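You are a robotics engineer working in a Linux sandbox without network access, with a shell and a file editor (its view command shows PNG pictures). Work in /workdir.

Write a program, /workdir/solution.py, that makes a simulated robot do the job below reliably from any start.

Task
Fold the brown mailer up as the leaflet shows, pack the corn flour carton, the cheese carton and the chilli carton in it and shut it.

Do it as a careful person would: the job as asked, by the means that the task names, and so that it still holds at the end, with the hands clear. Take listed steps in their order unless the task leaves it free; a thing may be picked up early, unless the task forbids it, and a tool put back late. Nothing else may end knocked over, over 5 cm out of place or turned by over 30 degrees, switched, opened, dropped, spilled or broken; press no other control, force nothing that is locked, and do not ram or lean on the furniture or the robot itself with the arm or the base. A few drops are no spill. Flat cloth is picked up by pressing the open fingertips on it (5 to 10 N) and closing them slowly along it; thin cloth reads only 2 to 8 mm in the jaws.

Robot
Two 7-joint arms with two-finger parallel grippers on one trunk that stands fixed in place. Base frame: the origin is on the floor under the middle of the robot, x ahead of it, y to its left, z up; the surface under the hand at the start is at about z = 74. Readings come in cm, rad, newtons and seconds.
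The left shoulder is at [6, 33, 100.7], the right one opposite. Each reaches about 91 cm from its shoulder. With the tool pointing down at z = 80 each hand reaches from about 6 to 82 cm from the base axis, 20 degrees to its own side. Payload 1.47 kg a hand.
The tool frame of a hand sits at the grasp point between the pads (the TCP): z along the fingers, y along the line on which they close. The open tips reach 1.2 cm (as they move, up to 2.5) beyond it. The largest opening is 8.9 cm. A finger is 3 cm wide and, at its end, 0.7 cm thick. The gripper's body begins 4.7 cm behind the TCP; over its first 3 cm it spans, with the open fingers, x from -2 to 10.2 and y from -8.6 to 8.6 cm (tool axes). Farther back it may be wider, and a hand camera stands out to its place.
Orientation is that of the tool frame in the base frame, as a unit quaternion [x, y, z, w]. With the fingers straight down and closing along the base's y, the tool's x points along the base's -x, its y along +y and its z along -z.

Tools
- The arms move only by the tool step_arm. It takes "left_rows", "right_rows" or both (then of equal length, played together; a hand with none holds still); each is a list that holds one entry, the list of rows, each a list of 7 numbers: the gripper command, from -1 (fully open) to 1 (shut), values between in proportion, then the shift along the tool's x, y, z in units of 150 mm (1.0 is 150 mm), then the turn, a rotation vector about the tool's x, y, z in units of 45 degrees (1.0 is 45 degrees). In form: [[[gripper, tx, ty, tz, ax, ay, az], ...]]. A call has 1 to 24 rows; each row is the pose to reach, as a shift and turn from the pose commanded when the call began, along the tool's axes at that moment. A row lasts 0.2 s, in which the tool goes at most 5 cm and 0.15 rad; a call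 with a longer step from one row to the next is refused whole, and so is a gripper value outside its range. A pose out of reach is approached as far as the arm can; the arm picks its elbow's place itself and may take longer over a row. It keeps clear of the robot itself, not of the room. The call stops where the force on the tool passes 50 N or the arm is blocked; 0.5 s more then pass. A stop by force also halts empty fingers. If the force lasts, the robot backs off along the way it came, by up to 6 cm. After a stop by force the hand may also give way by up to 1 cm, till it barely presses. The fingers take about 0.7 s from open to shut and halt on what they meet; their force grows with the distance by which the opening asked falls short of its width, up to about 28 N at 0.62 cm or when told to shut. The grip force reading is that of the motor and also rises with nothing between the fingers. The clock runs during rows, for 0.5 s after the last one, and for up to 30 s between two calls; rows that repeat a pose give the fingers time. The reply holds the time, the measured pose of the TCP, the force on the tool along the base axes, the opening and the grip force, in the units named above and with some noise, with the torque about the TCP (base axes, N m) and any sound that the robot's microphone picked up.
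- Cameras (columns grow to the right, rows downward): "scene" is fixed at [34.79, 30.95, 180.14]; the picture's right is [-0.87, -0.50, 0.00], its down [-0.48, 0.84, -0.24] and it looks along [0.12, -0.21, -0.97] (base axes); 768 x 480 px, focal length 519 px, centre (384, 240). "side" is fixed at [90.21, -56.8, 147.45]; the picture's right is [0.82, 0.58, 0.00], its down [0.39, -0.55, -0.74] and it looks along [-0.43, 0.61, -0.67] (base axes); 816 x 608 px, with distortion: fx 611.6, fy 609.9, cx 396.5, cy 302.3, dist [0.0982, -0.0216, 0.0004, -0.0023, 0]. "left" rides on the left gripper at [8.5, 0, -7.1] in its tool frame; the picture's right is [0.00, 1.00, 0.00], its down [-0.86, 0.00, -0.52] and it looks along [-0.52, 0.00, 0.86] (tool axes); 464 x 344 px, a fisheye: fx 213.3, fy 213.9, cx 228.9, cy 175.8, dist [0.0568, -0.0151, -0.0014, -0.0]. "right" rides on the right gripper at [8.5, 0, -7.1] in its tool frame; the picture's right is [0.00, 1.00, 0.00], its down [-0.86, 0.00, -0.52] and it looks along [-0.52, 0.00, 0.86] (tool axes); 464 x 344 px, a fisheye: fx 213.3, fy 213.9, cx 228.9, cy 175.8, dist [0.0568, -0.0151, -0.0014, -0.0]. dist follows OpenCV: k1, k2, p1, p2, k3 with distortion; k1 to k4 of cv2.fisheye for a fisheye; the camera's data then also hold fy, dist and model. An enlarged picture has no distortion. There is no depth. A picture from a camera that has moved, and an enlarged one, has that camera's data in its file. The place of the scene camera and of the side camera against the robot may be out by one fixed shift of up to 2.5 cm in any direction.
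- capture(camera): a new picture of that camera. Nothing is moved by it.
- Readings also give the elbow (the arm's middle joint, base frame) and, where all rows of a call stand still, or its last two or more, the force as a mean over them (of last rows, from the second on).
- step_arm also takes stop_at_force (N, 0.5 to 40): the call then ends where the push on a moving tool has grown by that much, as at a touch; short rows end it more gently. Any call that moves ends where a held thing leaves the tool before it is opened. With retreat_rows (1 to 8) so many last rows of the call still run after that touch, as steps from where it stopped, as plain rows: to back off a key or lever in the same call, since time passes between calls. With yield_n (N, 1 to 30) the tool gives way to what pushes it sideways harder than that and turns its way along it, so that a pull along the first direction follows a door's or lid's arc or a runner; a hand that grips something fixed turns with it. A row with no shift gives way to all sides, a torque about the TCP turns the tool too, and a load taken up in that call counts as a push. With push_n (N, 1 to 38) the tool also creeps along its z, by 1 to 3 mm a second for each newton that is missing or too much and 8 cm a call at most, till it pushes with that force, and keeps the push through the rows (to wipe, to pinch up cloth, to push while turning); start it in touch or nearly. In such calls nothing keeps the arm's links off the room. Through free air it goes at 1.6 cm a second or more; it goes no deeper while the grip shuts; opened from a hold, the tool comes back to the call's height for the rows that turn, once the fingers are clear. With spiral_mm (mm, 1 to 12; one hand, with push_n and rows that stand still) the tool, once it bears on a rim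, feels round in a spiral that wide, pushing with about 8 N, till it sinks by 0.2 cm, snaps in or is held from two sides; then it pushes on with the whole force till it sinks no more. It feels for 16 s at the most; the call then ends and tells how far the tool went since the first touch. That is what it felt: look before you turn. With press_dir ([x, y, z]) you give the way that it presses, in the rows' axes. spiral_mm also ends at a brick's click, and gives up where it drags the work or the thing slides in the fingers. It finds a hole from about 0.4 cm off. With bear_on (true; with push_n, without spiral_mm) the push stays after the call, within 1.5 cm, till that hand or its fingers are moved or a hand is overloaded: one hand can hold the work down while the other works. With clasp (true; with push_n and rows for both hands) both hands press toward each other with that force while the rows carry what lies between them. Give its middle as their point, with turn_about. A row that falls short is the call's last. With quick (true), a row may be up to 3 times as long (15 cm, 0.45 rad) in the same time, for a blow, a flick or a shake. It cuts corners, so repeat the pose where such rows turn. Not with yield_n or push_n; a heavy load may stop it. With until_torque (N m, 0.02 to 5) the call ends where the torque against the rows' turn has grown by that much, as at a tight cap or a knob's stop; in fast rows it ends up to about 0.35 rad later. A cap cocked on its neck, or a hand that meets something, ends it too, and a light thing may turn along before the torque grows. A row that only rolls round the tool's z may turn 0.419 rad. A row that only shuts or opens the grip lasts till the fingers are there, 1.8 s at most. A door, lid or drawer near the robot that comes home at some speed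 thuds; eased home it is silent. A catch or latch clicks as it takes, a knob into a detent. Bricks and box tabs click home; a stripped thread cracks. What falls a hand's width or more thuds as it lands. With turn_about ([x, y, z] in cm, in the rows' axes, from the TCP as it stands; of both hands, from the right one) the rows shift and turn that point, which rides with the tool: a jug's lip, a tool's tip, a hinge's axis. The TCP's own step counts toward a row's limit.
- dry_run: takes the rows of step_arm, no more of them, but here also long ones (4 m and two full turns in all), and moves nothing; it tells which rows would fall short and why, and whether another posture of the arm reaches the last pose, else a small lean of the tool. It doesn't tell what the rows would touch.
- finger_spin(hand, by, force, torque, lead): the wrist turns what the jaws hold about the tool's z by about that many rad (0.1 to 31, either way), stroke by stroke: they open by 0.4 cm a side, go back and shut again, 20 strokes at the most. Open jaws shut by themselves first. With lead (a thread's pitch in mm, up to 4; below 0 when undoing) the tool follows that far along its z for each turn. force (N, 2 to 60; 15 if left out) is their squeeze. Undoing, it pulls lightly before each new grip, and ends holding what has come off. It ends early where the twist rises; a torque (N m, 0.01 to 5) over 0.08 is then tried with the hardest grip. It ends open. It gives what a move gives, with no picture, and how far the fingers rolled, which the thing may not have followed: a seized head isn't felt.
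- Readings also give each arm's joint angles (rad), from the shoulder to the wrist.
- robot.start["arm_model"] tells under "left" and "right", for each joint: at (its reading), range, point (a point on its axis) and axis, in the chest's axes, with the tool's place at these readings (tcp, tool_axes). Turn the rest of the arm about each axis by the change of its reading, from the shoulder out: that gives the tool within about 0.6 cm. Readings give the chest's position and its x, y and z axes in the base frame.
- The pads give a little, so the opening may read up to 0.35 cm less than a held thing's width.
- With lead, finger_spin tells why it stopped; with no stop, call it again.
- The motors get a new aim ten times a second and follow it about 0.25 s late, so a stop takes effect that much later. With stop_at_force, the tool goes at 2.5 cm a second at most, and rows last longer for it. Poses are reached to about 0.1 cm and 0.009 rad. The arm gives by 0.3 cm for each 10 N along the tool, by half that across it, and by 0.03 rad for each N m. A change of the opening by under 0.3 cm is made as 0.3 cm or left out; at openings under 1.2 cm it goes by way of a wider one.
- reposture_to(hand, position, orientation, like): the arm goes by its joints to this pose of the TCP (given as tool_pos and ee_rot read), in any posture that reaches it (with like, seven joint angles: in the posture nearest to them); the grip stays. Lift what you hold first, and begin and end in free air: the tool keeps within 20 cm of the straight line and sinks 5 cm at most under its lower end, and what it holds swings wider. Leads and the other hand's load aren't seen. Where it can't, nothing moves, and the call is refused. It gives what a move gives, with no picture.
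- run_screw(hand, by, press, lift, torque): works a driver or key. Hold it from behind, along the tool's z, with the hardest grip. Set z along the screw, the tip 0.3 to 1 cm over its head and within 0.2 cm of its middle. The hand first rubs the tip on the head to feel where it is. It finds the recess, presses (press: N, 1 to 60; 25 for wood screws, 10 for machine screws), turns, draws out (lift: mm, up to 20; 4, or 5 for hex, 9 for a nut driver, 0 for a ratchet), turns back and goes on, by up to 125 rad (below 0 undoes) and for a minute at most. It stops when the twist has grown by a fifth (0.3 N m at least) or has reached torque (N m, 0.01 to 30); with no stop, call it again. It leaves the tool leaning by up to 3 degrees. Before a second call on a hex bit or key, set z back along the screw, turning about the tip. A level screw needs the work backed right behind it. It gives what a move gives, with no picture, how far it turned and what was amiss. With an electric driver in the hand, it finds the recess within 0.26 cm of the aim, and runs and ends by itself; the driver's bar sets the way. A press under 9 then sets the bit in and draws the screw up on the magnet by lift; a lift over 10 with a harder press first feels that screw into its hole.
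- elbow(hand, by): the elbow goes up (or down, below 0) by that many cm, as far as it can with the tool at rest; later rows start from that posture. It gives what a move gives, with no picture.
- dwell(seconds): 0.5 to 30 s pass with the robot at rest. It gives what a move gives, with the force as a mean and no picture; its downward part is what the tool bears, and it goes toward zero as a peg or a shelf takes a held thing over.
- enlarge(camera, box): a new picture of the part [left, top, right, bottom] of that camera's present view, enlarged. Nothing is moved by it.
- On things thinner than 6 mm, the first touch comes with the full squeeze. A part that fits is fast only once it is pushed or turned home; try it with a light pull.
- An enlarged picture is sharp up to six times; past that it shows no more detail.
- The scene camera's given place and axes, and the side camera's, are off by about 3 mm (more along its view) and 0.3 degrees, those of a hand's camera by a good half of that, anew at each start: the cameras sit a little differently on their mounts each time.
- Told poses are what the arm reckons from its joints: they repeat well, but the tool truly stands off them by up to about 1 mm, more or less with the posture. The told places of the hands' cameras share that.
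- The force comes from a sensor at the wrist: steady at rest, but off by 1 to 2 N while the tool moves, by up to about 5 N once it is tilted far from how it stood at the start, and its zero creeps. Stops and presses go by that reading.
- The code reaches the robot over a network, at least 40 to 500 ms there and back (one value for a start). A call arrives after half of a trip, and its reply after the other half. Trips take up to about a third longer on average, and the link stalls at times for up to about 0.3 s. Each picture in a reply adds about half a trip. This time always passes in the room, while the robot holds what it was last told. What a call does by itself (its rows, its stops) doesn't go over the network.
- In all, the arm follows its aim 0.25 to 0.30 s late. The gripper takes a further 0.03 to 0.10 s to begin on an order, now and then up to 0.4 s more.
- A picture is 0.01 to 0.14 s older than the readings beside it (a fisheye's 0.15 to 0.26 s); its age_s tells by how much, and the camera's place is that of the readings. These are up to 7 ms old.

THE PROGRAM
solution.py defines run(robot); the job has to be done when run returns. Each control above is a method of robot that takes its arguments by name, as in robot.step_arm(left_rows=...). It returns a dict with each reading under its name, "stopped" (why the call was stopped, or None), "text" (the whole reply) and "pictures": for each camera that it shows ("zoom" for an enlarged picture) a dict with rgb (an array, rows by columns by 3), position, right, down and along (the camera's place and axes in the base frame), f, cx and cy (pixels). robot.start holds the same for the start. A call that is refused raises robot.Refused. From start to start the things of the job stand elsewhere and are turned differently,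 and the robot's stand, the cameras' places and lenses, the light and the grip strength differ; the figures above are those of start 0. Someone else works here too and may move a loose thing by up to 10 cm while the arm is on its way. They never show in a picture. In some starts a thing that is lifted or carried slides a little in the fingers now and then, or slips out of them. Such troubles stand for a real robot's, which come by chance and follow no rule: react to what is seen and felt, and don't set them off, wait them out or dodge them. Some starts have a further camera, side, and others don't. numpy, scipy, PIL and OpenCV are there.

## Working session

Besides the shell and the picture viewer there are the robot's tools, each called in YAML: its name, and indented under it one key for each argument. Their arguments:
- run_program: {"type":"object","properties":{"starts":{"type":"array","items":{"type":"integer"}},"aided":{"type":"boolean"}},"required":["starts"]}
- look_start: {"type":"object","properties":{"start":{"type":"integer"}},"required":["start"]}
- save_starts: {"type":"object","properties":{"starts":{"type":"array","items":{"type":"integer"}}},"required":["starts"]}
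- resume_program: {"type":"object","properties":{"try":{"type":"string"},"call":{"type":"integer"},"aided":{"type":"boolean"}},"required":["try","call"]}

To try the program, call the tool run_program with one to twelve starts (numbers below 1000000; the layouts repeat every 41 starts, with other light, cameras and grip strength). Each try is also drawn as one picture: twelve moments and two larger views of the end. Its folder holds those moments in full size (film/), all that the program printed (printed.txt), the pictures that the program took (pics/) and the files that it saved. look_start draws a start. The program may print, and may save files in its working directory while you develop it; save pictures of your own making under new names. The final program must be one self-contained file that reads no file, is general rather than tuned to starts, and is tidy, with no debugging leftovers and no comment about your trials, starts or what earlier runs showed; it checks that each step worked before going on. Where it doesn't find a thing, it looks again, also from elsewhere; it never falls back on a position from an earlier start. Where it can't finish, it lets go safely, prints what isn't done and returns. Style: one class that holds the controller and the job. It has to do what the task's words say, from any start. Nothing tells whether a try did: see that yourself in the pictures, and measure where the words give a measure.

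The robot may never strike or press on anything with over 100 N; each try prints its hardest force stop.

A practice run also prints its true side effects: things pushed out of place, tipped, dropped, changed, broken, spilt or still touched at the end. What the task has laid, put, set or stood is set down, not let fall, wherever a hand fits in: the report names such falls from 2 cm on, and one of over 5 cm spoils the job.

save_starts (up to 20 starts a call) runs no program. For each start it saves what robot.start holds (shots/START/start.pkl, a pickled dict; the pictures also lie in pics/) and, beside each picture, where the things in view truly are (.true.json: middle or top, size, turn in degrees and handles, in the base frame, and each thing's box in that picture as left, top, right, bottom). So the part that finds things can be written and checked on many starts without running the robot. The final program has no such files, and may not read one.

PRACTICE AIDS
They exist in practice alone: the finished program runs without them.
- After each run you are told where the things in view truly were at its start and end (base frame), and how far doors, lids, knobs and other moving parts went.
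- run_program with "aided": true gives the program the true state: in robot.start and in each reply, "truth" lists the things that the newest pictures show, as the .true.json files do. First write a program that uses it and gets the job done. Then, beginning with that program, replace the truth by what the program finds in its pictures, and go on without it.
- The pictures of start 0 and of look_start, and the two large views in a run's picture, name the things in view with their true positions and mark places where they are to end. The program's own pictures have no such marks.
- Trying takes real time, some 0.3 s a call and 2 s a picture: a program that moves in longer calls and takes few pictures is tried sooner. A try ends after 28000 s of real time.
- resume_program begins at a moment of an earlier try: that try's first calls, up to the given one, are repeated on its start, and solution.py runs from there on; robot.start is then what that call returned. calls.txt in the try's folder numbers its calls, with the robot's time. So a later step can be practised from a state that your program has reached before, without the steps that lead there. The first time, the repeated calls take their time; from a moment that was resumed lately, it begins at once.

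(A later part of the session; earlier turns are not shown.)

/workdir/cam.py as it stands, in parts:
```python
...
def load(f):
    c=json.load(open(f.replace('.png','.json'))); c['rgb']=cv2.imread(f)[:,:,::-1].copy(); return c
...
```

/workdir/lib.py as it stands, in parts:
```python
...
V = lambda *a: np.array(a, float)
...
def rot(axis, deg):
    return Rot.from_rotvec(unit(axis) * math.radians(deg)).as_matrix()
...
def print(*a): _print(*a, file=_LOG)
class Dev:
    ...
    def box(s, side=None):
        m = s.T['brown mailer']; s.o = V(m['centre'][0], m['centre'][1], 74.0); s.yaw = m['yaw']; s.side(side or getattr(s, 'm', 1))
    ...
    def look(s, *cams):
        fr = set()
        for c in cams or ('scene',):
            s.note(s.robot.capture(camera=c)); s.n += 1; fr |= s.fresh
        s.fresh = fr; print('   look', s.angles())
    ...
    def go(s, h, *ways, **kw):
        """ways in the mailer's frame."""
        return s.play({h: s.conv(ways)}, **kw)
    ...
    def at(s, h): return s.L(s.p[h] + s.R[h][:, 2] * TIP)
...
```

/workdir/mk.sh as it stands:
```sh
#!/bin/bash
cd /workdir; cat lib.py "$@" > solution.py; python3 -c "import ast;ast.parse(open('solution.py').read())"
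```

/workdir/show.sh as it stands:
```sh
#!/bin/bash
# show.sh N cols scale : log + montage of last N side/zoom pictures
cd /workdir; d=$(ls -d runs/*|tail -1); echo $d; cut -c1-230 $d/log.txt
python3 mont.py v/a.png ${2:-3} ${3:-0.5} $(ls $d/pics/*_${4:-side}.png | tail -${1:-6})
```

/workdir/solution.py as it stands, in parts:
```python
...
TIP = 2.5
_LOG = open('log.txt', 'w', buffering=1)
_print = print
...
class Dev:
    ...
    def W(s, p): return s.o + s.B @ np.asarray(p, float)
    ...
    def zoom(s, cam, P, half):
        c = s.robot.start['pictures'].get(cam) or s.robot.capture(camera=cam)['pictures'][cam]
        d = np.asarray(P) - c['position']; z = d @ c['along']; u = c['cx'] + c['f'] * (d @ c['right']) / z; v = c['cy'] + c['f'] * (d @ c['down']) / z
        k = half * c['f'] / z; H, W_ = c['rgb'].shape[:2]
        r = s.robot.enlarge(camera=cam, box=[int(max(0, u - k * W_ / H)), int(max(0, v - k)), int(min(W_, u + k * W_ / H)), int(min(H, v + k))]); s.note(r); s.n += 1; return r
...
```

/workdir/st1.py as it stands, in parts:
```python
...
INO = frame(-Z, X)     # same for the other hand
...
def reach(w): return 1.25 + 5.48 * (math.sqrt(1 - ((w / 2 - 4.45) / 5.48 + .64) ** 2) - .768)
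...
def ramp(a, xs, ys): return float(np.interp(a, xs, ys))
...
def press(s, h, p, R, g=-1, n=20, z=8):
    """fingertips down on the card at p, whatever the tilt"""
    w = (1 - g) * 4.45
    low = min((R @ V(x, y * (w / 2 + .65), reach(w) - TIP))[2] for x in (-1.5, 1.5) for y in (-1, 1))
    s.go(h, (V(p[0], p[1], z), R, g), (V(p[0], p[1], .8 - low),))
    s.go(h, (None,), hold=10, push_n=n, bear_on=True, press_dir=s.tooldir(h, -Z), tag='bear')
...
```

```bash
cd /workdir; ls runs; tail -5 runs/029_start6/calls.txt; cat runs/029_start6/log.txt | tail -60
```

```text
002_start0
003_start5
004_start0
005_start6
006_start6
007_start6
008_start6
009_start6
010_start6
011_start6
012_start6
013_start11
014_start6
015_start11
016_start6
017_start6
018_start6
019_start6
020_start5
021_start6
022_start6
023_start6
024_start6
025_start6
026_start6
027_start6
028_start6
029_start6
66 115.8 s capture
67 118.4 s step_arm
68 118.5 s capture
69 121.2 s step_arm
70 121.6 s capture
   look M[47.6, 3.4, 74.1] y-92.0 t0 BW=88 L=3
  !! short left [48.4   8.19 83.39] [48.26, 8.38, 82.27]
   look M[47.2, 3.4, 74.2] y-91.0 t0 BW=86 L=3
#5 bear t=69.8 l:[-3.92 -9.74 -1.04] F[-3.8 -5.7 19.7] w8.91 r:[11.57  6.8  13.94] F[-0.4  1.2  1.3] w0.33   
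#6 lever t=73.2 l:[-3.9  -9.69 -1.03] F[-3.9 -5.9 19.4] w8.91 r:[11.61  0.08 24.98] F[-1.8 -0.4 -6.7] w0.29   
#7 back t=75.0 l:[-3.85 -9.61 -1.03] F[-2.8 -5.2 20.6] w8.91 r:[11.59  5.36 19.89] F[-0.9  1.   0. ] w0.33   
#8 off t=77.0 l:[-16.03 -11.73  12.11] F[ 0.1 -0.1  0. ] w8.89 r:[11.64  5.32 19.86] F[ 0.2  0.3 -0.7] w0.33   
#9 down t=79.2 l:[-16.   -11.72  12.11] F[ 0.2 -0.3  0. ] w8.89 r:[11.63  6.73 14.04] F[0.1 0.6 0.6] w0.33   
   look M[46.5, 3.4, 74.2] y-92.0 t1 BW=81 LOW=0 L=7 RIW=1 RLW=-1 ROW=1 RWT=1
#13 bear t=87.1 l:[-19.63   0.1    0.02] F[ 0.2 -7.1 23.6] w8.91 r:[11.48  7.58 14.02] F[-0.4  0.1 -1.4] w0.33   
#15 over t=91.8 l:[-19.62   0.1    0.02] F[-0.3 -5.4 22.8] w8.91 r:[11.15 -7.29  9.59] F[0.1 0.2 0.8] w8.89   
   look M[46.5, 3.4, 74.2] y-92.0 t0 L=5 RLW=6
   look M[46.5, 3.4, 74.2] y-92.0 t0 RIW=1 RLW=2 RWT=1
   look M[46.5, 3.4, 74.1] y-92.0 t0 RIW=1 RLW=2 RWT=1
#25 bear t=109.6 l:[-5.37  1.7  -1.04] F[-2.5 -7.3 21.4] w8.91 r:[  9.04 -15.15  10.06] F[ 0.2 -0.2 -0.5]   
#27 front t=113.4 l:[-5.32  1.92 -1.04] F[-2.1 -4.4 21.4] w8.91 r:[  7.37 -11.21   3.44] F[ 2.2 -5.   0.6]   
   look M[46.8, 3.4, 74.1] y-91.0 t0 BW=61 FW=54 L=1
#29 front t=115.7 l:[-5.32  1.96 -1.05] F[-2.  -3.8 21.2] w8.91 r:[ 7.35 -8.47  4.93] F[ 0.9 -3.1 -0.9]   
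   look M[46.8, 3.3, 74.1] y-91.0 t0 BW=61 FW=82 L=1 RWT=1
#31 front t=118.4 l:[-5.32  1.96 -1.05] F[-1.9 -3.8 21.1] w8.91 r:[ 7.18 -4.82  3.86] F[-0.3 -2.3  2.8]   
   look M[46.8, 3.3, 74.1] y-91.0 t0 BW=61 FW=126 L=1 RWT=1
   look M[46.8, 3.3, 74.1] y-91.0 t0 BW=61 FW=65 L=1
```

View /workdir/shots/6/pics/000_side.png

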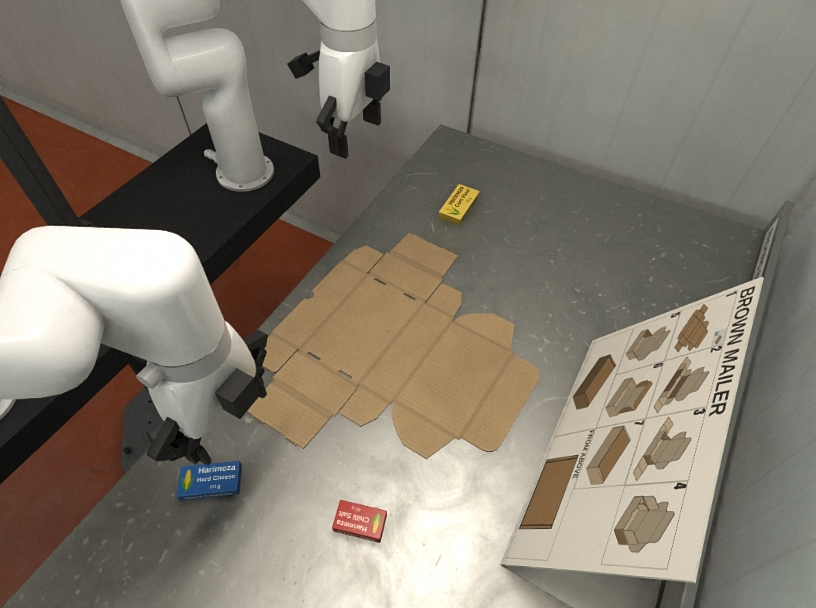

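```bash
cd /workdir; ls runs/029_start6/pics | tail -5; ls start0/pics; ls shots/6/pics; python3 -c "
import json
d=json.load(open('shots/6/pics/000_scene.true.json'))
for t in d['things']: print(t)
"
```

```text
085_side.png
087_side.json
087_side.png
089_side.json
089_side.png
000_left.json
000_left.png
000_right.json
000_right.png
000_scene.json
000_scene.png
000_side.json
000_side.png
000_left.json
000_left.png
000_left.true.json
000_right.json
000_right.png
000_right.true.json
000_scene.json
000_scene.png
000_scene.true.json
000_side.json
000_side.png
000_side.true.json
{'name': 'brown mailer', 'centre': [51.4, 10.6, 74.1], 'size': [21.6, 12.8, 0.3], 'yaw': -93.0, 'tilt': 0, 'foot_top_z': [74.0, 74.3], 'box': [303, 210, 428, 329]}
{'name': 'corn flour carton', 'centre': [52.4, 47.3, 75.0], 'size': [10.0, 5.0, 2.0], 'yaw': 92.0, 'tilt': 0, 'foot_top_z': [74.0, 76.0], 'box': [199, 132, 254, 176]}
{'name': 'brown mailer inside', 'top': [51.8, 10.6, 74.3], 'size': [17.2, 10.1], 'yaw': -93.0}
{'name': 'cheese carton', 'centre': [47.2, -25.0, 74.9], 'size': [8.5, 4.5, 1.8], 'yaw': 36.0, 'tilt': 0, 'foot_top_z': [74.0, 75.8], 'box': [488, 375, 514, 424]}
{'name': 'chilli carton', 'centre': [69.6, -19.0, 74.9], 'size': [7.0, 4.0, 1.8], 'yaw': -163.0, 'tilt': 0, 'foot_top_z': [74.0, 75.8], 'box': [525, 265, 557, 306]}
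{'name': 'brown mailer right inner wall', 'centre': [50.3, -10.6, 74.1], 'handles': [[50.1, -13.0, 74.1]], 'moves': 'turns', 'axis': [-1.0, 0.05, 0.0], 'pivot': [50.4, -7.4, 74.1], 'now': 0.0, 'shut_open': [90.0, 0.0], 'box': [415, 304, 479, 373]}
{'name': 'brown mailer right wall top', 'centre': [50.5, -7.1, 74.1], 'moves': 'turns', 'axis': [-1.0, 0.05, 0.0], 'pivot': [50.5, -6.7, 74.1], 'now': 0.0, 'shut_open': [90.0, 0.0], 'box': [413, 302, 455, 352]}
{'name': 'brown mailer left front ear', 'centre': [42.6, 24.4, 74.1], 'handles': [[43.1, 26.7, 74.1]], 'moves': 'turns', 'axis': [1.0, -0.05, 0.0], 'pivot': [42.3, 21.6, 74.1], 'now': -0.0, 'shut_open': [90.0, 0.0], 'box': [268, 242, 303, 282]}
{'name': 'brown mailer right outer wall', 'centre': [50.7, -3.5, 74.1], 'moves': 'turns', 'axis': [-1.0, 0.05, 0.0], 'pivot': [50.8, -0.2, 74.1], 'now': 0.0, 'shut_open': [90.0, 0.0], 'box': [386, 280, 454, 352]}
{'name': 'brown mailer right back ear', 'centre': [60.2, -3.3, 74.1], 'handles': [[59.7, -5.6, 74.1]], 'moves': 'turns', 'axis': [-1.0, 0.05, 0.0], 'pivot': [60.6, -0.4, 74.1], 'now': 0.0, 'shut_open': [90.0, 0.0], 'box': [428, 254, 465, 295]}
{'name': 'brown mailer left outer wall', 'centre': [52.2, 24.7, 74.1], 'moves': 'turns', 'axis': [1.0, -0.05, 0.0], 'pivot': [52.0, 21.4, 74.1], 'now': 0.0, 'shut_open': [90.0, 0.0], 'box': [278, 189, 345, 257]}
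{'name': 'brown mailer left wall top', 'centre': [52.4, 28.2, 74.1], 'moves': 'turns', 'axis': [1.0, -0.05, 0.0], 'pivot': [52.3, 27.9, 74.1], 'now': 0.0, 'shut_open': [90.0, 0.0], 'box': [277, 189, 320, 235]}
{'name': 'brown mailer left inner wall', 'centre': [52.6, 31.8, 74.1], 'handles': [[52.7, 34.2, 74.1]], 'moves': 'turns', 'axis': [1.0, -0.05, 0.0], 'pivot': [52.4, 28.6, 74.1], 'now': 0.0, 'shut_open': [90.0, 0.0], 'box': [255, 171, 318, 233]}
{'name': 'brown mailer front wall', 'centre': [41.8, 11.1, 74.1], 'moves': 'turns', 'axis': [0.05, 1.0, 0.0], 'pivot': [45.0, 10.9, 74.1], 'now': 0.0, 'shut_open': [90.0, 0.0], 'box': [282, 259, 384, 354]}
{'name': 'brown mailer right front ear', 'centre': [41.2, -2.3, 74.1], 'handles': [[41.5, -4.6, 74.1]], 'moves': 'turns', 'axis': [-1.0, 0.05, 0.0], 'pivot': [41.1, 0.6, 74.1], 'now': -0.0, 'shut_open': [90.0, 0.0], 'box': [364, 329, 406, 367]}
{'name': 'brown mailer right lid wing', 'centre': [70.0, -2.6, 74.1], 'handles': [[71.2, -5.0, 74.1]], 'moves': 'turns', 'axis': [-1.0, 0.05, 0.0], 'pivot': [69.8, -0.1, 74.1], 'now': 0.0, 'shut_open': [90.0, 0.0], 'box': [445, 207, 497, 254]}
```

View /workdir/runs/029_start6/pics/089_side.png

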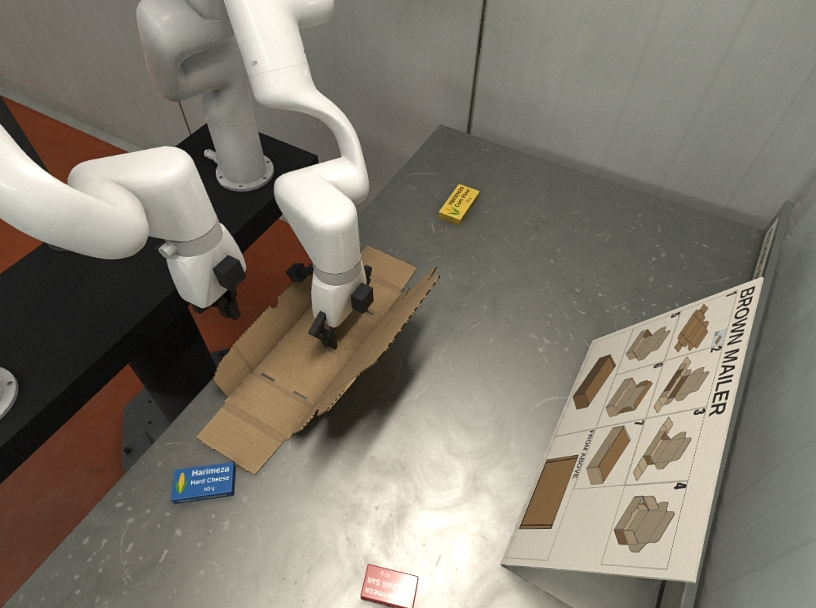

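```bash
cd /workdir; ls v | head -50; cat runs/029_start6/calls.txt | tail -40; cat cam.py boxview.py mont.py
```

```text
a.png
b.png
31 50.7 s step_arm
32 52.7 s step_arm
33 52.7 s capture
34 56.2 s step_arm
35 56.2 s capture
36 64.0 s step_arm
37 64.1 s capture
38 65.1 s step_arm
39 65.2 s capture
40 67.0 s step_arm
41 69.8 s step_arm
42 73.2 s step_arm
43 75.0 s step_arm
44 77.0 s step_arm
45 79.2 s step_arm
46 79.2 s capture
47 82.3 s step_arm
48 84.3 s step_arm
49 87.1 s step_arm
50 88.9 s step_arm
51 91.8 s step_arm
52 91.9 s capture
53 94.4 s step_arm
54 95.6 s step_arm
55 95.6 s capture
56 96.9 s step_arm
57 96.9 s capture
58 101.6 s step_arm
59 104.8 s step_arm
60 106.8 s step_arm
61 109.6 s step_arm
62 110.8 s step_arm
63 113.4 s step_arm
64 113.5 s capture
65 115.7 s step_arm
66 115.8 s capture
67 118.4 s step_arm
68 118.5 s capture
69 121.2 s step_arm
70 121.6 s capture
import numpy as np, cv2, json
def load(f):
    c=json.load(open(f.replace('.png','.json'))); c['rgb']=cv2.imread(f)[:,:,::-1].copy(); return c
def project(c,P):
    P=np.asarray(P,float); d=P-np.asarray(c['position'])
    x=d@np.asarray(c['right']); y=d@np.asarray(c['down']); z=d@np.asarray(c['along'])
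    k=c.get('dist'); fy=c.get('fy',c['f'])
    if c.get('model')=='fisheye':
        r=np.hypot(x,y)+1e-9; t=np.arctan2(r,z); t2=t*t
        s=t*(1+t2*(k[0]+t2*(k[1]+t2*(k[2]+t2*k[3]))))/r; u=x*s; v=y*s
    else:
        u=x/z; v=y/z
        if k is not None:
            r2=u*u+v*v; s=1+r2*(k[0]+r2*(k[1]+r2*k[4]))
            u,v=u*s+2*k[2]*u*v+k[3]*(r2+2*u*u), v*s+k[2]*(r2+2*v*v)+2*k[3]*u*v
    return np.stack([c['f']*u+c['cx'],fy*v+c['cy']],-1)
def ortho(c,x0,x1,y0,y1,z,ppc):
    # rows: x decreasing, cols: y decreasing
    xs=x1-(np.arange(int((x1-x0)*ppc))+.5)/ppc; ys=y1-(np.arange(int((y1-y0)*ppc))+.5)/ppc
    X,Y=np.meshgrid(xs,ys,indexing='ij'); uv=project(c,np.stack([X,Y,np.full_like(X,z)],-1)).astype(np.float32)
    return cv2.remap(c['rgb'],uv[...,0],uv[...,1],cv2.INTER_LINEAR)
import sys, numpy as np, cv2, math
from cam import *
def boxview(f, o, yaw, x0, x1, y0, y1, z=74.3, ppc=40):
    c=load(f); xs=x0+(np.arange(int((x1-x0)*ppc))+.5)/ppc; ys=y1-(np.arange(int((y1-y0)*ppc))+.5)/ppc
    X,Y=np.meshgrid(xs,ys); a=math.radians(yaw)
    P=np.stack([o[0]+X*math.cos(a)-Y*math.sin(a),o[1]+X*math.sin(a)+Y*math.cos(a),np.full_like(X,z)],-1)
    uv=project(c,P).astype(np.float32); im=cv2.remap(c['rgb'],uv[...,0],uv[...,1],cv2.INTER_CUBIC)[:,:,::-1].copy()
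    for x in range(math.ceil(x0),int(x1)+1):
        for y in range(math.ceil(y0),int(y1)+1): cv2.circle(im,(int((x-x0)*ppc),int((y1-y)*ppc)),1,(255,0,0),-1)
        if x%2==0: cv2.putText(im,str(x),(int((x-x0)*ppc)-6,12),0,.4,(0,0,255),1)
    for y in range(math.ceil(y0),int(y1)+1):
        if y%2==0: cv2.putText(im,str(y),(0,int((y1-y)*ppc)+4),0,.4,(0,0,255),1)
    return im
import sys, cv2, numpy as np
def mont(files, out, cols=3, scale=1.0, labels=None):
    ims=[cv2.imread(f) if isinstance(f,str) else f for f in files]
    ims=[cv2.resize(i,None,fx=scale,fy=scale,interpolation=cv2.INTER_AREA if scale<1 else cv2.INTER_CUBIC) for i in ims]
    h=max(i.shape[0] for i in ims); w=max(i.shape[1] for i in ims)
    rows=(len(ims)+cols-1)//cols
    M=np.zeros((rows*h,cols*w,3),np.uint8)
    for k,i in enumerate(ims):
        r,c=divmod(k,cols); M[r*h:r*h+i.shape[0],c*w:c*w+i.shape[1]]=i
        t=labels[k] if labels else (files[k].split('/')[-1] if isinstance(files[k],str) else str(k))
        cv2.putText(M,t,(c*w+3,r*h+14),0,0.45,(0,0,0),3); cv2.putText(M,t,(c*w+3,r*h+14),0,0.45,(0,255,255),1)
    cv2.imwrite(out,M)
if __name__=='__main__':
    mont(sys.argv[4:],sys.argv[1],int(sys.argv[2]),float(sys.argv[3]))
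```

```bash
cd /workdir
cat > st2.py <<'E'
def ang(s, n): return s.T[n]['now']
def ear(s, end, a, top=140):
    A = s.A; u = V(0, end * math.cos(math.radians(a)), math.sin(math.radians(a))); n = end * np.cross(X, u)
    R = rot(Y, 50) @ D; H = V(10.5, end * 6.4, .15) + 3 * u
    def pose(q, off=0):
        c, k = math.cos(math.radians(q)), math.sin(math.radians(q)); m = c * n - k * X
        return (H + 4.2 * (c * X + k * n) - m * (.15 + off + 1.6 * abs(m @ R[:, 0]) + .65 * abs(m @ R[:, 1])), R, 1)
    p = pose(0, 1.5)[0]
    s.go(A, (p + V(7, 0, 8), R, 1), (p + V(4, 0, 3),), (p,))
    s.go(A, *[pose(q) for q in np.linspace(0, top, 15)], speed=10, hold=2, tag='ear'); s.look('side')
    s.go(A, *[pose(q) for q in np.linspace(top, 55, 7)[1:]], (pose(55)[0] + V(6, 0, 5),), speed=15); s.look('side')
def ears(s):
    ear(s, -1, ang(s, 'front wall')); ear(s, 1, ang(s, 'back wall'))
E
cat > e3.py <<'E'
def run(robot):
    s = Dev(robot); s.look('scene', 'side'); s.box(1)
    s.go(s.A, (V(16, -10, 16), D, 1))
    ears(s)
    s.go(s.O, (s.at(s.O) + V(0, -2, 12),), (V(-22, -10, 18), D, 1))
    s.look('side'); s.box(-1)
    s.go(s.O, (V(-12, -2, 16), D, 1)); press(s, s.O, (-4, 0), D, 1, n=22, z=14)
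    ears(s)
E
./mk.sh st1.py st2.py e3.py
```

```text
(no output)
```

resume_program:
  try: "029_start6"
  call: 70
  aided: true

```text
start 6: the program ran to its end; ended at 173 s after 28 calls; force stops 0; side effects: tb box is still touched; picture: runs/030_start6/film.png
truly, at the start (base frame, cm): brown mailer middle [51.4, 10.6, 74.1], turned -93.0 degrees; corn flour carton middle [52.4, 47.3, 75.0], turned 92.0 degrees; brown mailer inside top [51.8, 10.6, 74.3], turned -93.0 degrees; cheese carton middle [47.2, -25.0, 74.9], turned 36.0 degrees; chilli carton middle [69.6, -19.0, 74.9], turned -163.0 degrees; brown mailer right inner wall middle [50.3, -10.6, 74.1], turned to 0.0 degrees (shut 90.0, open 0.0); brown mailer right wall top middle [50.5, -7.1, 74.1], turned to 0.0 degrees (shut 90.0, open 0.0); brown mailer left front ear middle [42.6, 24.4, 74.1], turned to -0.0 degrees (shut 90.0, open 0.0); brown mailer right outer wall middle [50.7, -3.5, 74.1], turned to 0.0 degrees (shut 90.0, open 0.0); brown mailer right back ear middle [60.2, -3.3, 74.1], turned to 0.0 degrees (shut 90.0, open 0.0); brown mailer left outer wall middle [52.2, 24.7, 74.1], turned to 0.0 degrees (shut 90.0, open 0.0); brown mailer left wall top middle [52.4, 28.2, 74.1], turned to 0.0 degrees (shut 90.0, open 0.0); brown mailer left inner wall middle [52.6, 31.8, 74.1], turned to 0.0 degrees (shut 90.0, open 0.0); brown mailer front wall middle [41.8, 11.1, 74.1], turned to 0.0 degrees (shut 90.0, open 0.0); brown mailer right front ear middle [41.2, -2.3, 74.1], turned to -0.0 degrees (shut 90.0, open 0.0); brown mailer right lid wing middle [70.0, -2.6, 74.1], turned to 0.0 degrees (shut 90.0, open 0.0)
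truly, at the end (base frame, cm): brown mailer middle [46.9, 3.5, 74.1], turned -91.0 degrees; corn flour carton middle [52.4, 47.3, 75.0], turned 92.0 degrees; brown mailer inside top [47.3, 3.5, 74.3], turned -91.0 degrees; cheese carton middle [46.7, -25.7, 74.9], turned 37.0 degrees; chilli carton middle [77.6, -24.1, 74.9], turned -162.0 degrees; brown mailer front wall middle [38.7, 3.7, 76.9], turned to 56.8 degrees (shut 90.0, open 0.0); brown mailer back wall middle [55.3, 3.3, 76.7], turned to 52.6 degrees (shut 90.0, open 0.0); brown mailer right front ear middle [40.8, -7.8, 78.2], turned to 70.2 degrees (shut 90.0, open 0.0); brown mailer right back ear middle [52.8, -8.2, 78.3], turned to 69.1 degrees (shut 90.0, open 0.0); brown mailer right outer wall middle [46.5, -10.6, 74.2], turned to 0.2 degrees (shut 90.0, open 0.0); brown mailer left inner wall middle [47.5, 24.7, 74.1], turned to 0.2 degrees (shut 90.0, open 0.0); brown mailer left back ear middle [53.3, 14.8, 78.3], turned to 71.2 degrees (shut 90.0, open 0.0); brown mailer left wall top middle [47.4, 21.2, 74.2], turned to -0.2 degrees (shut 90.0, open 0.0); brown mailer left lid wing middle [61.4, 15.3, 84.4], turned to 0.0 degrees (shut 90.0, open 0.0); brown mailer right wall top middle [46.4, -14.2, 74.2], turned to 1.1 degrees (shut 90.0, open 0.0); brown mailer left outer wall middle [47.3, 17.6, 74.2], turned to 0.0 degrees (shut 90.0, open 0.0)
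truly, parts that move: brown mailer right inner wall turns from 90 (shut) to 0 (open) degrees: 0 at the start, 0 to 1.3 on the way, 1.2 at the end; brown mailer right wall top turns from 90 (shut) to 0 (open) degrees: 0 at the start, 0 to 1.2 on the way, 1.1 at the end; brown mailer left front ear turns from 90 (shut) to 0 (open) degrees: -0 at the start, -0 to 142.2 on the way, 73.3 at the end; brown mailer right outer wall turns from 90 (shut) to 0 (open) degrees: 0 at the start, 0 to 0.7 on the way, 0.2 at the end; brown mailer right back ear turns from 90 (shut) to 0 (open) degrees: 0 at the start, -0.2 to 133.4 on the way, 69.1 at the end; brown mailer left outer wall turns from 90 (shut) to 0 (open) degrees: 0 at the start, -0.7 to 0.6 on the way, 0 at the end; brown mailer left wall top turns from 90 (shut) to 0 (open) degrees: 0 at the start, -0.2 to 0.3 on the way, -0.2 at the end; brown mailer left inner wall turns from 90 (shut) to 0 (open) degrees: 0 at the start, 0 to 0.5 on the way, 0.2 at the end
```

```bash
cd /workdir; ./show.sh 9 3 0.6
```

```text
runs/030_start6
   look M[46.8, 3.3, 74.1] y-91.0 t0 BW=61 FW=65 L=1
#5 ear t=129.8 l:[-5.37  1.74 -1.06] F[-1.8 -3.6 21. ] w8.91 r:[ 8.16 -4.3   4.41] F[0.7 0.2 0.1]   
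   look M[46.8, 3.3, 74.1] y-91.0 t0 BW=60 FW=62 RFE=136 RIW=1 RWT=1
   look M[46.8, 3.3, 74.1] y-91.0 t0 BW=60 FW=60 L=1 RFE=70 RIW=1 RWT=1
#10 ear t=138.8 l:[-5.36  1.74 -1.06] F[-1.8 -3.4 20.9] w8.91 r:[8.15 4.64 4.59] F[ 0.7  0.  -0.2]   
   look M[46.8, 3.3, 74.1] y-91.0 t0 BW=56 FW=60 RBE=133 RFE=70 RLW=1 RWT=1
   look M[46.8, 3.3, 74.1] y-91.0 t0 BW=55 FW=60 RBE=69 RIW=1 RLW=1 RWT=1
  !! short left [37.19 25.47 94.5 ] [37.17, 25.81, 93.43]
   look M[46.7, 3.3, 74.1] y-91.0 t0 L=1 RBE=69 RFE=70 RIW=1 RLW=1 RWT=1
#18 bear t=151.7 l:[22.27 -9.9  16.97] F[-0.1 -0.4 -0.2] r:[-4.02  0.08  0.23] F[-7.  -5.3 21.5]   
#20 ear t=158.5 l:[ 8.13 -4.67  4.59] F[1.6 0.4 0.2] r:[-3.96  0.15  0.2 ] F[-6.5 -4.6 22.6]   
   look M[46.9, 3.5, 74.1] y-92.0 t0 BW=55 FW=60 LFE=142 RBE=69 RFE=70 RWT=1
   look M[46.9, 3.5, 74.1] y-91.0 t0 BW=55 FW=57 LFE=73 L=1 RBE=69 RFE=70 RWT=1
#25 ear t=169.1 l:[8.17 5.3  4.66] F[ 1.5 -0.2  0.1] r:[-3.94  0.16  0.2 ] F[-5.3 -5.2 22.2]   
   look M[46.9, 3.5, 74.1] y-91.0 t0 BW=55 FW=57 LBE=137 LFE=73 RBE=69 RFE=70 RWT=1
   look M[46.9, 3.5, 74.1] y-91.0 t0 BW=53 FW=57 LBE=71 RBE=69 RFE=70 RWT=1
```

View /workdir/v/a.png

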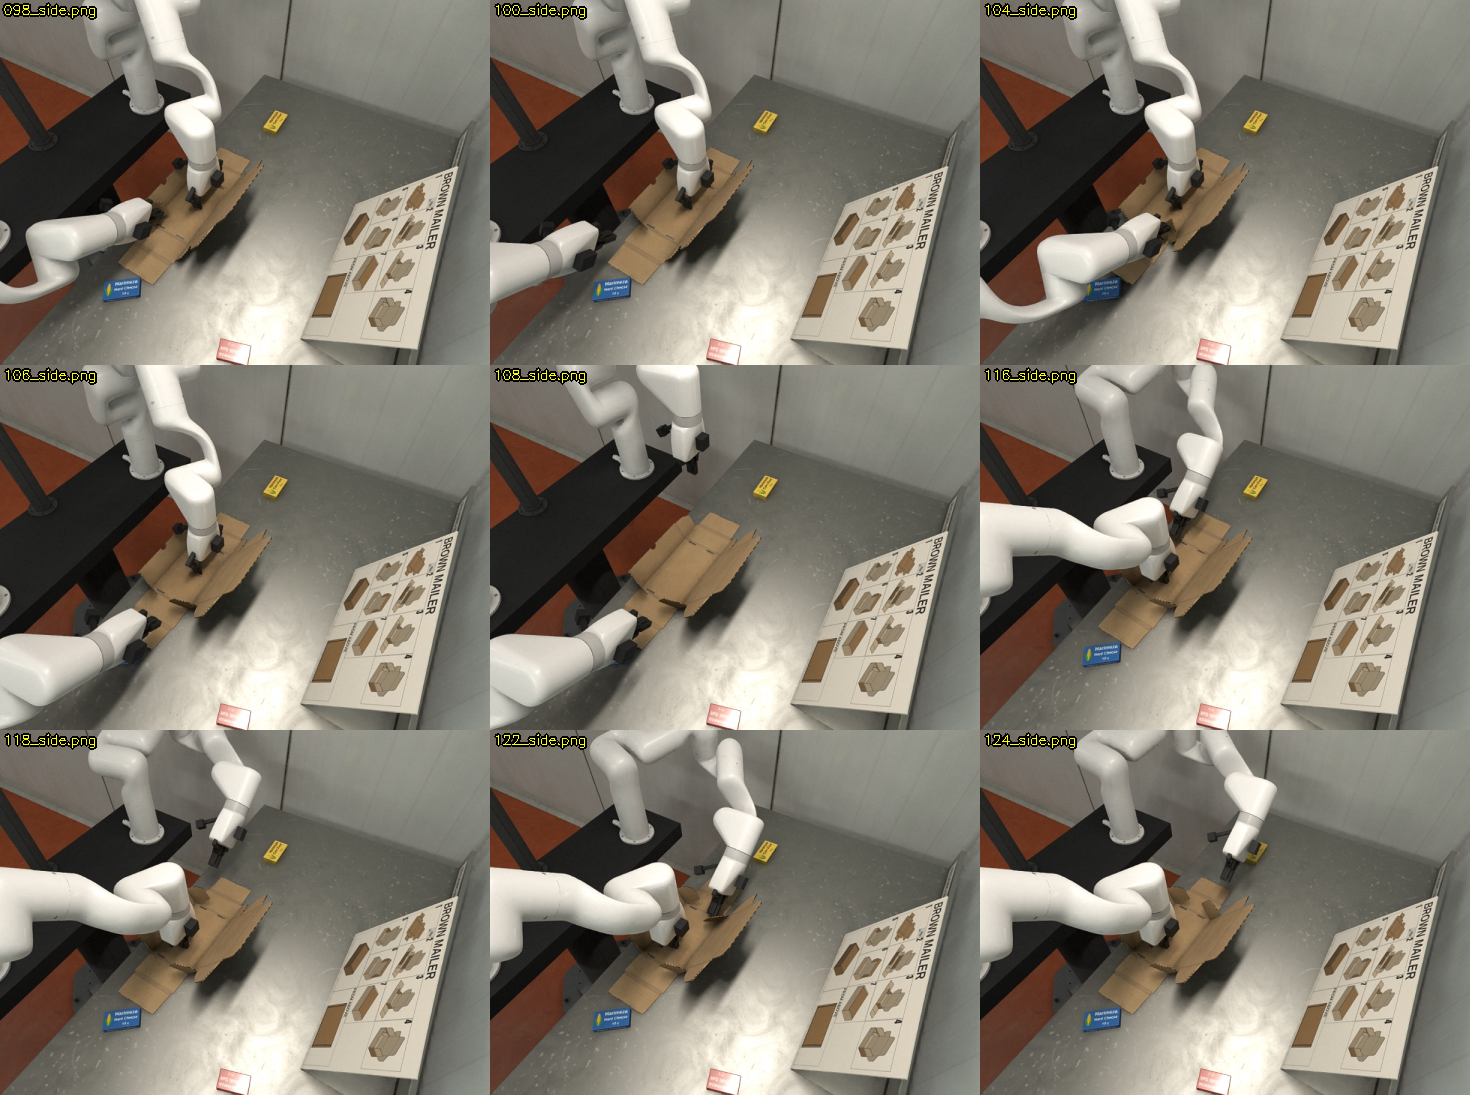

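```bash
cd /workdir
cat >> st2.py <<'E'
def e2(a): return V(math.cos(math.radians(a)), 0, math.sin(math.radians(a)))
def roll_pose(al, be, c2=4.4):
    P2 = V(10.82, 0, .15) + 6.51 * e2(al) + .68 * e2(al + be / 2)
    c = P2 + c2 * e2(al + be) + .15 * e2(al + be - 90)
    tilt = ramp(be, (0, 60, 90, 135, 180), (45, 45, 36, 14, 0))
    R = rot(Y, tilt) @ D; y = rot(Y, tilt) @ X; z = R[:, 2]
    # the jaw that pushes the inner wall: its back corner leads at first, then its pad
    m = e2(al + be + 90); corner = c + y * (.65 if m @ y < 0 else 0) * min(1, abs(m @ y) * 4)
    w = (10.97 - corner[0]) / y[0] if be > 0 else 0
    w = min(w, ramp(be, (0, 60), (0, 7)), 8.5)
    return corner + y * w / 2 + z * (TIP - reach(w)), R, (1 - w / 4.45)
def pinch_front(s):
    O = s.O; R = rot(Y, -20) @ INO
    s.go(O, (V(-14, -6.4, 16), R, -1), (V(-7, -6.4, 3) - 7 * R[:, 2],), (V(-7, -6.4, 3),))
    s.go(O, *[(None, None, g) for g in np.linspace(-.8, 1, 8)], hold=4, tag='pinch'); s.look('side')
def under(s):
    A, O = s.A, s.O; p, R = s.at(O), rot(Y, -20) @ INO; H = V(-10.82, 0, 0); Q = rot(-Y, 8)
    s.go(A, (s.at(A) + V(0, -2, 12),), (V(28, -2, 16), rot(Y, 45) @ D, 1), (V(28, 0, 2),))
    s.go(O, (H + Q @ (p - H), Q @ R), hold=2, tag='tip'); s.look('side')
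    s.go(A, (V(22.3, 0, 1.8),), speed=8)
    s.go(O, (p, R), hold=2, tag='down'); s.look('side')
def roll(s):
    A = s.A
    s.go(A, *[roll_pose(a, 0) for a in range(20, 91, 7)], speed=10, hold=2, tag='up'); s.look('side')
    for part in (range(10, 61, 10), range(70, 101, 10), range(110, 141, 10), range(150, 171, 5), (175, 180)):
        s.go(A, *[roll_pose(90, b) for b in part], speed=8, hold=3, tag='roll'); s.look('side')
    s.go(A, (None, None, 1), hold=4, tag='squeeze'); s.look('side')
E
cat > e3.py <<'E'
def run(robot):
    s = Dev(robot); s.look('scene', 'side'); s.box(1)
    pinch_front(s); under(s); roll(s)
    s.go(s.A, (None, None, .3), hold=3); s.go(s.A, (s.at(s.A) + V(0, 0, 8),), (V(25, -8, 20),)); s.look('side'); s.zoom('side', s.W(V(6, 0, 3)), 12)
E
./mk.sh st1.py st2.py e3.py; tail -2 runs/030_start6/calls.txt; python3 - <<'E'
exec(open('/workdir/solution.py').read().replace("open('log.txt', 'w', buffering=1)","None"))
for al,be in [(20,0),(45,0),(70,0),(90,0),(90,20),(90,40),(90,60),(90,90),(90,120),(90,150),(90,170),(90,180)]:
    p,R,g=roll_pose(al,be); w=(1-g)*4.45; _print(al,be,p,round(w,2))
E
```

```text
97 172.4 s step_arm
98 172.5 s capture
20 0 [22.18  0.    3.47] 0.0
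45 0 [19.54  0.    7.74] 0.0
70 0 [15.34  0.   10.49] 0.0
90 0 [11.39  0.   11.24] 0.0
90 20 [10.4   0.   10.48] 1.66
90 40 [9.43 0.   9.07] 4.15
90 60 [8.59 0.   7.2 ] 5.98
90 90 [8.2  0.   5.12] 6.22
90 120 [8.59 0.   3.84] 4.96
90 150 [9.4  0.   2.83] 3.18
90 170 [10.1   0.    2.39] 1.74
90 180 [10.48  0.    2.26] 0.98
```

resume_program:
  try: "030_start6"
  call: 98
  aided: true

```text
start 6: the program ran to its end; ended at 211 s after 29 calls; force stops 0; side effects: tb box front is still touched; picture: runs/031_start6/film.png
truly, at the start (base frame, cm): brown mailer middle [51.4, 10.6, 74.1], turned -93.0 degrees; corn flour carton middle [52.4, 47.3, 75.0], turned 92.0 degrees; brown mailer inside top [51.8, 10.6, 74.3], turned -93.0 degrees; cheese carton middle [47.2, -25.0, 74.9], turned 36.0 degrees; chilli carton middle [69.6, -19.0, 74.9], turned -163.0 degrees; brown mailer right inner wall middle [50.3, -10.6, 74.1], turned to 0.0 degrees (shut 90.0, open 0.0); brown mailer right wall top middle [50.5, -7.1, 74.1], turned to 0.0 degrees (shut 90.0, open 0.0); brown mailer left front ear middle [42.6, 24.4, 74.1], turned to -0.0 degrees (shut 90.0, open 0.0); brown mailer right outer wall middle [50.7, -3.5, 74.1], turned to 0.0 degrees (shut 90.0, open 0.0); brown mailer right back ear middle [60.2, -3.3, 74.1], turned to 0.0 degrees (shut 90.0, open 0.0); brown mailer left outer wall middle [52.2, 24.7, 74.1], turned to 0.0 degrees (shut 90.0, open 0.0); brown mailer left wall top middle [52.4, 28.2, 74.1], turned to 0.0 degrees (shut 90.0, open 0.0); brown mailer left inner wall middle [52.6, 31.8, 74.1], turned to 0.0 degrees (shut 90.0, open 0.0); brown mailer front wall middle [41.8, 11.1, 74.1], turned to 0.0 degrees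 (shut 90.0, open 0.0); brown mailer right front ear middle [41.2, -2.3, 74.1], turned to -0.0 degrees (shut 90.0, open 0.0); brown mailer right lid wing middle [70.0, -2.6, 74.1], turned to 0.0 degrees (shut 90.0, open 0.0)
truly, at the end (base frame, cm): brown mailer middle [47.0, 3.6, 74.2], turned -91.0 degrees; corn flour carton middle [52.4, 47.3, 75.0], turned 92.0 degrees; brown mailer inside top [47.4, 3.6, 74.3], turned -91.0 degrees; cheese carton middle [47.1, -20.5, 74.9], turned 36.0 degrees; chilli carton middle [77.6, -24.1, 74.9], turned -162.0 degrees; brown mailer left front ear middle [43.5, 15.0, 77.3], turned to 73.3 degrees (shut 90.0, open 0.0); brown mailer front wall middle [40.6, 3.7, 77.4], turned to 89.7 degrees (shut 90.0, open 0.0); brown mailer left outer wall middle [47.2, 17.7, 74.2], turned to 0.6 degrees (shut 90.0, open 0.0); brown mailer left wall top middle [47.3, 21.3, 74.2], turned to -0.2 degrees (shut 90.0, open 0.0); brown mailer left back ear middle [53.2, 15.0, 78.3], turned to 71.1 degrees (shut 90.0, open 0.0); brown mailer left inner wall middle [47.3, 24.8, 74.3], turned to 0.2 degrees (shut 90.0, open 0.0); brown mailer back wall middle [55.3, 3.5, 76.8], turned to 53.6 degrees (shut 90.0, open 0.0); brown mailer right front ear middle [42.9, -8.2, 77.3], turned to 59.7 degrees (shut 90.0, open 0.0); brown mailer left lid wing middle [61.2, 15.5, 84.5], turned to 0.0 degrees (shut 90.0, open 0.0); brown mailer right inner wall middle [46.6, -17.0, 76.5], turned to -0.3 degrees (shut 90.0, open 0.0); brown mailer lid middle [60.9, 3.4, 84.4], turned to 0.1 degrees (shut 90.0, open 0.0)
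truly, parts that move: brown mailer right inner wall turns from 90 (shut) to 0 (open) degrees: 0 at the start, -0.5 to 8.5 on the way, -0.3 at the end; brown mailer right wall top turns from 90 (shut) to 0 (open) degrees: 0 at the start, 0 to 31 on the way, 30.3 at the end; brown mailer left front ear turns from 90 (shut) to 0 (open) degrees: -0 at the start, -0 to 142.2 on the way, 73.3 at the end; brown mailer right outer wall turns from 90 (shut) to 0 (open) degrees: 0 at the start, 0 to 9.1 on the way, 2.5 at the end; brown mailer right back ear turns from 90 (shut) to 0 (open) degrees: 0 at the start, -0.2 to 133.4 on the way, 69 at the end; brown mailer left outer wall turns from 90 (shut) to 0 (open) degrees: 0 at the start, 0 to 7.6 on the way, 0.6 at the end; brown mailer left wall top turns from 90 (shut) to 0 (open) degrees: 0 at the start, -0.2 to 0 on the way, -0.2 at the end; brown mailer left inner wall turns from 90 (shut) to 0 (open) degrees: 0 at the start, 0 to 0.2 on the way, 0.2 at the end
```

```bash
cd /workdir; ./show.sh 12 4 0.5
```

```text
runs/031_start6
   look M[46.9, 3.5, 74.1] y-91.0 t0 BW=53 FW=57 LBE=71 RBE=69 RFE=70 RWT=1
#4 pinch t=182.4 l:[-7.06 -6.37  3.05] F[ 1.1  0.1 -0.3] w0.33 r:[ 4.12 -0.02  0.23] F[ 4.8 -4.8 21.7]   
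   look M[46.9, 3.5, 74.1] y-91.0 t0 BW=53 FW=89 LBE=71 LFE=73 RBE=69 RFE=70 RWT=1
#7 tip t=187.5 l:[-7.59 -6.41  3.57] F[-0.3 -0.1  0.2] w0.29 r:[28.05  0.15  2.1 ] F[-1.3  0.6 27.5]   
   look M[46.9, 3.8, 75.6] y-91.0 t8 BW=53 FW=90 LBE=71 LFE=73 LOW=8 RFE=70 RIW=1 RWT=1
#10 down t=190.4 l:[-7.12 -6.35  3.09] F[-1.   0.5  1.5] w0.33 r:[23.04  0.28  2.08] F[12.5 -4.2 33.4]   
   look M[47.0, 3.6, 74.2] y-91.0 t0 FW=89 LBE=71 LFE=73 LOW=1 RBE=69 RFE=70 RIW=8 ROW=9 RWT=9
  !! short right [46.67 -9.65 87.01] [46.54, -9.71, 85.93]
#12 up t=194.4 l:[-7.1  -6.36  3.06] F[-0.2 -0.3  0.6] w0.29 r:[11.45 -0.14 10.16] F[ 0.1 -0.1 -0.5]   
   look M[47.0, 3.6, 74.2] y-91.0 t0 FW=90 LBE=71 LFE=73 LOW=1 RBE=69 RFE=70 RIW=-0 RLW=1 ROW=2 RWT=31
#14 roll t=197.0 l:[-7.09 -6.35  3.06] F[-0.3  0.1  0.4] w0.29 r:[ 8.65 -0.06  7.24] F[ 0.1  0.  -0.4] w6.01   
   look M[47.0, 3.6, 74.2] y-91.0 t0 FW=90 LBE=71 LFE=73 LOW=1 RBE=69 RFE=69 RLW=1 ROW=2 RWT=31
#16 roll t=199.1 l:[-7.1  -6.36  3.06] F[-0.3 -0.   0.2] w0.29 r:[8.27 0.02 4.76] F[-0.1  0.1 -0.6] w5.92   
   look M[47.0, 3.6, 74.2] y-91.0 t0 BW=53 FW=90 LBE=71 LFE=73 LOW=1 RBE=69 RFE=60 ROW=2 RWT=30
#18 roll t=201.2 l:[-7.11 -6.36  3.06] F[-0.3 -0.1  0.3] w0.29 r:[9.06 0.01 3.15] F[-0.1 -0.1 -0.2] w3.76   
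   look M[47.0, 3.6, 74.2] y-91.0 t0 BW=54 FW=90 LBE=71 LFE=73 LOW=1 RBE=69 RFE=60 ROW=2 RWT=30
#20 roll t=203.5 l:[-7.1  -6.36  3.06] F[-0.3 -0.1  0.3] w0.29 r:[10.11 -0.04  2.49] F[-0.1 -0.1 -0.8] w1.72   
   look M[47.0, 3.6, 74.2] y-91.0 t0 BW=54 FW=90 LBE=71 LFE=73 LOW=1 RBE=69 RFE=60 ROW=2 RWT=30
#22 roll t=205.2 l:[-7.09 -6.35  3.06] F[-0.3  0.1  0.3] w0.29 r:[10.53 -0.01  2.37] F[ 0.   0.  -0.4] w0.99   
   look M[47.0, 3.6, 74.2] y-91.0 t0 BW=54 FW=90 LBE=71 LFE=73 LOW=1 RBE=69 RFE=60 ROW=2 RWT=30
#24 squeeze t=207.1 l:[-7.1  -6.36  3.06] F[-0.3 -0.   0.3] w0.29 r:[10.53 -0.01  2.37] F[ 0.   0.  -0.5]   
   look M[47.0, 3.6, 74.2] y-91.0 t0 BW=54 FW=90 LBE=71 LFE=73 LOW=1 RBE=69 RFE=60 ROW=2 RWT=30
   look M[47.0, 3.6, 74.2] y-91.0 t0 BW=54 FW=90 LBE=71 LFE=73 LOW=1 RFE=60
```

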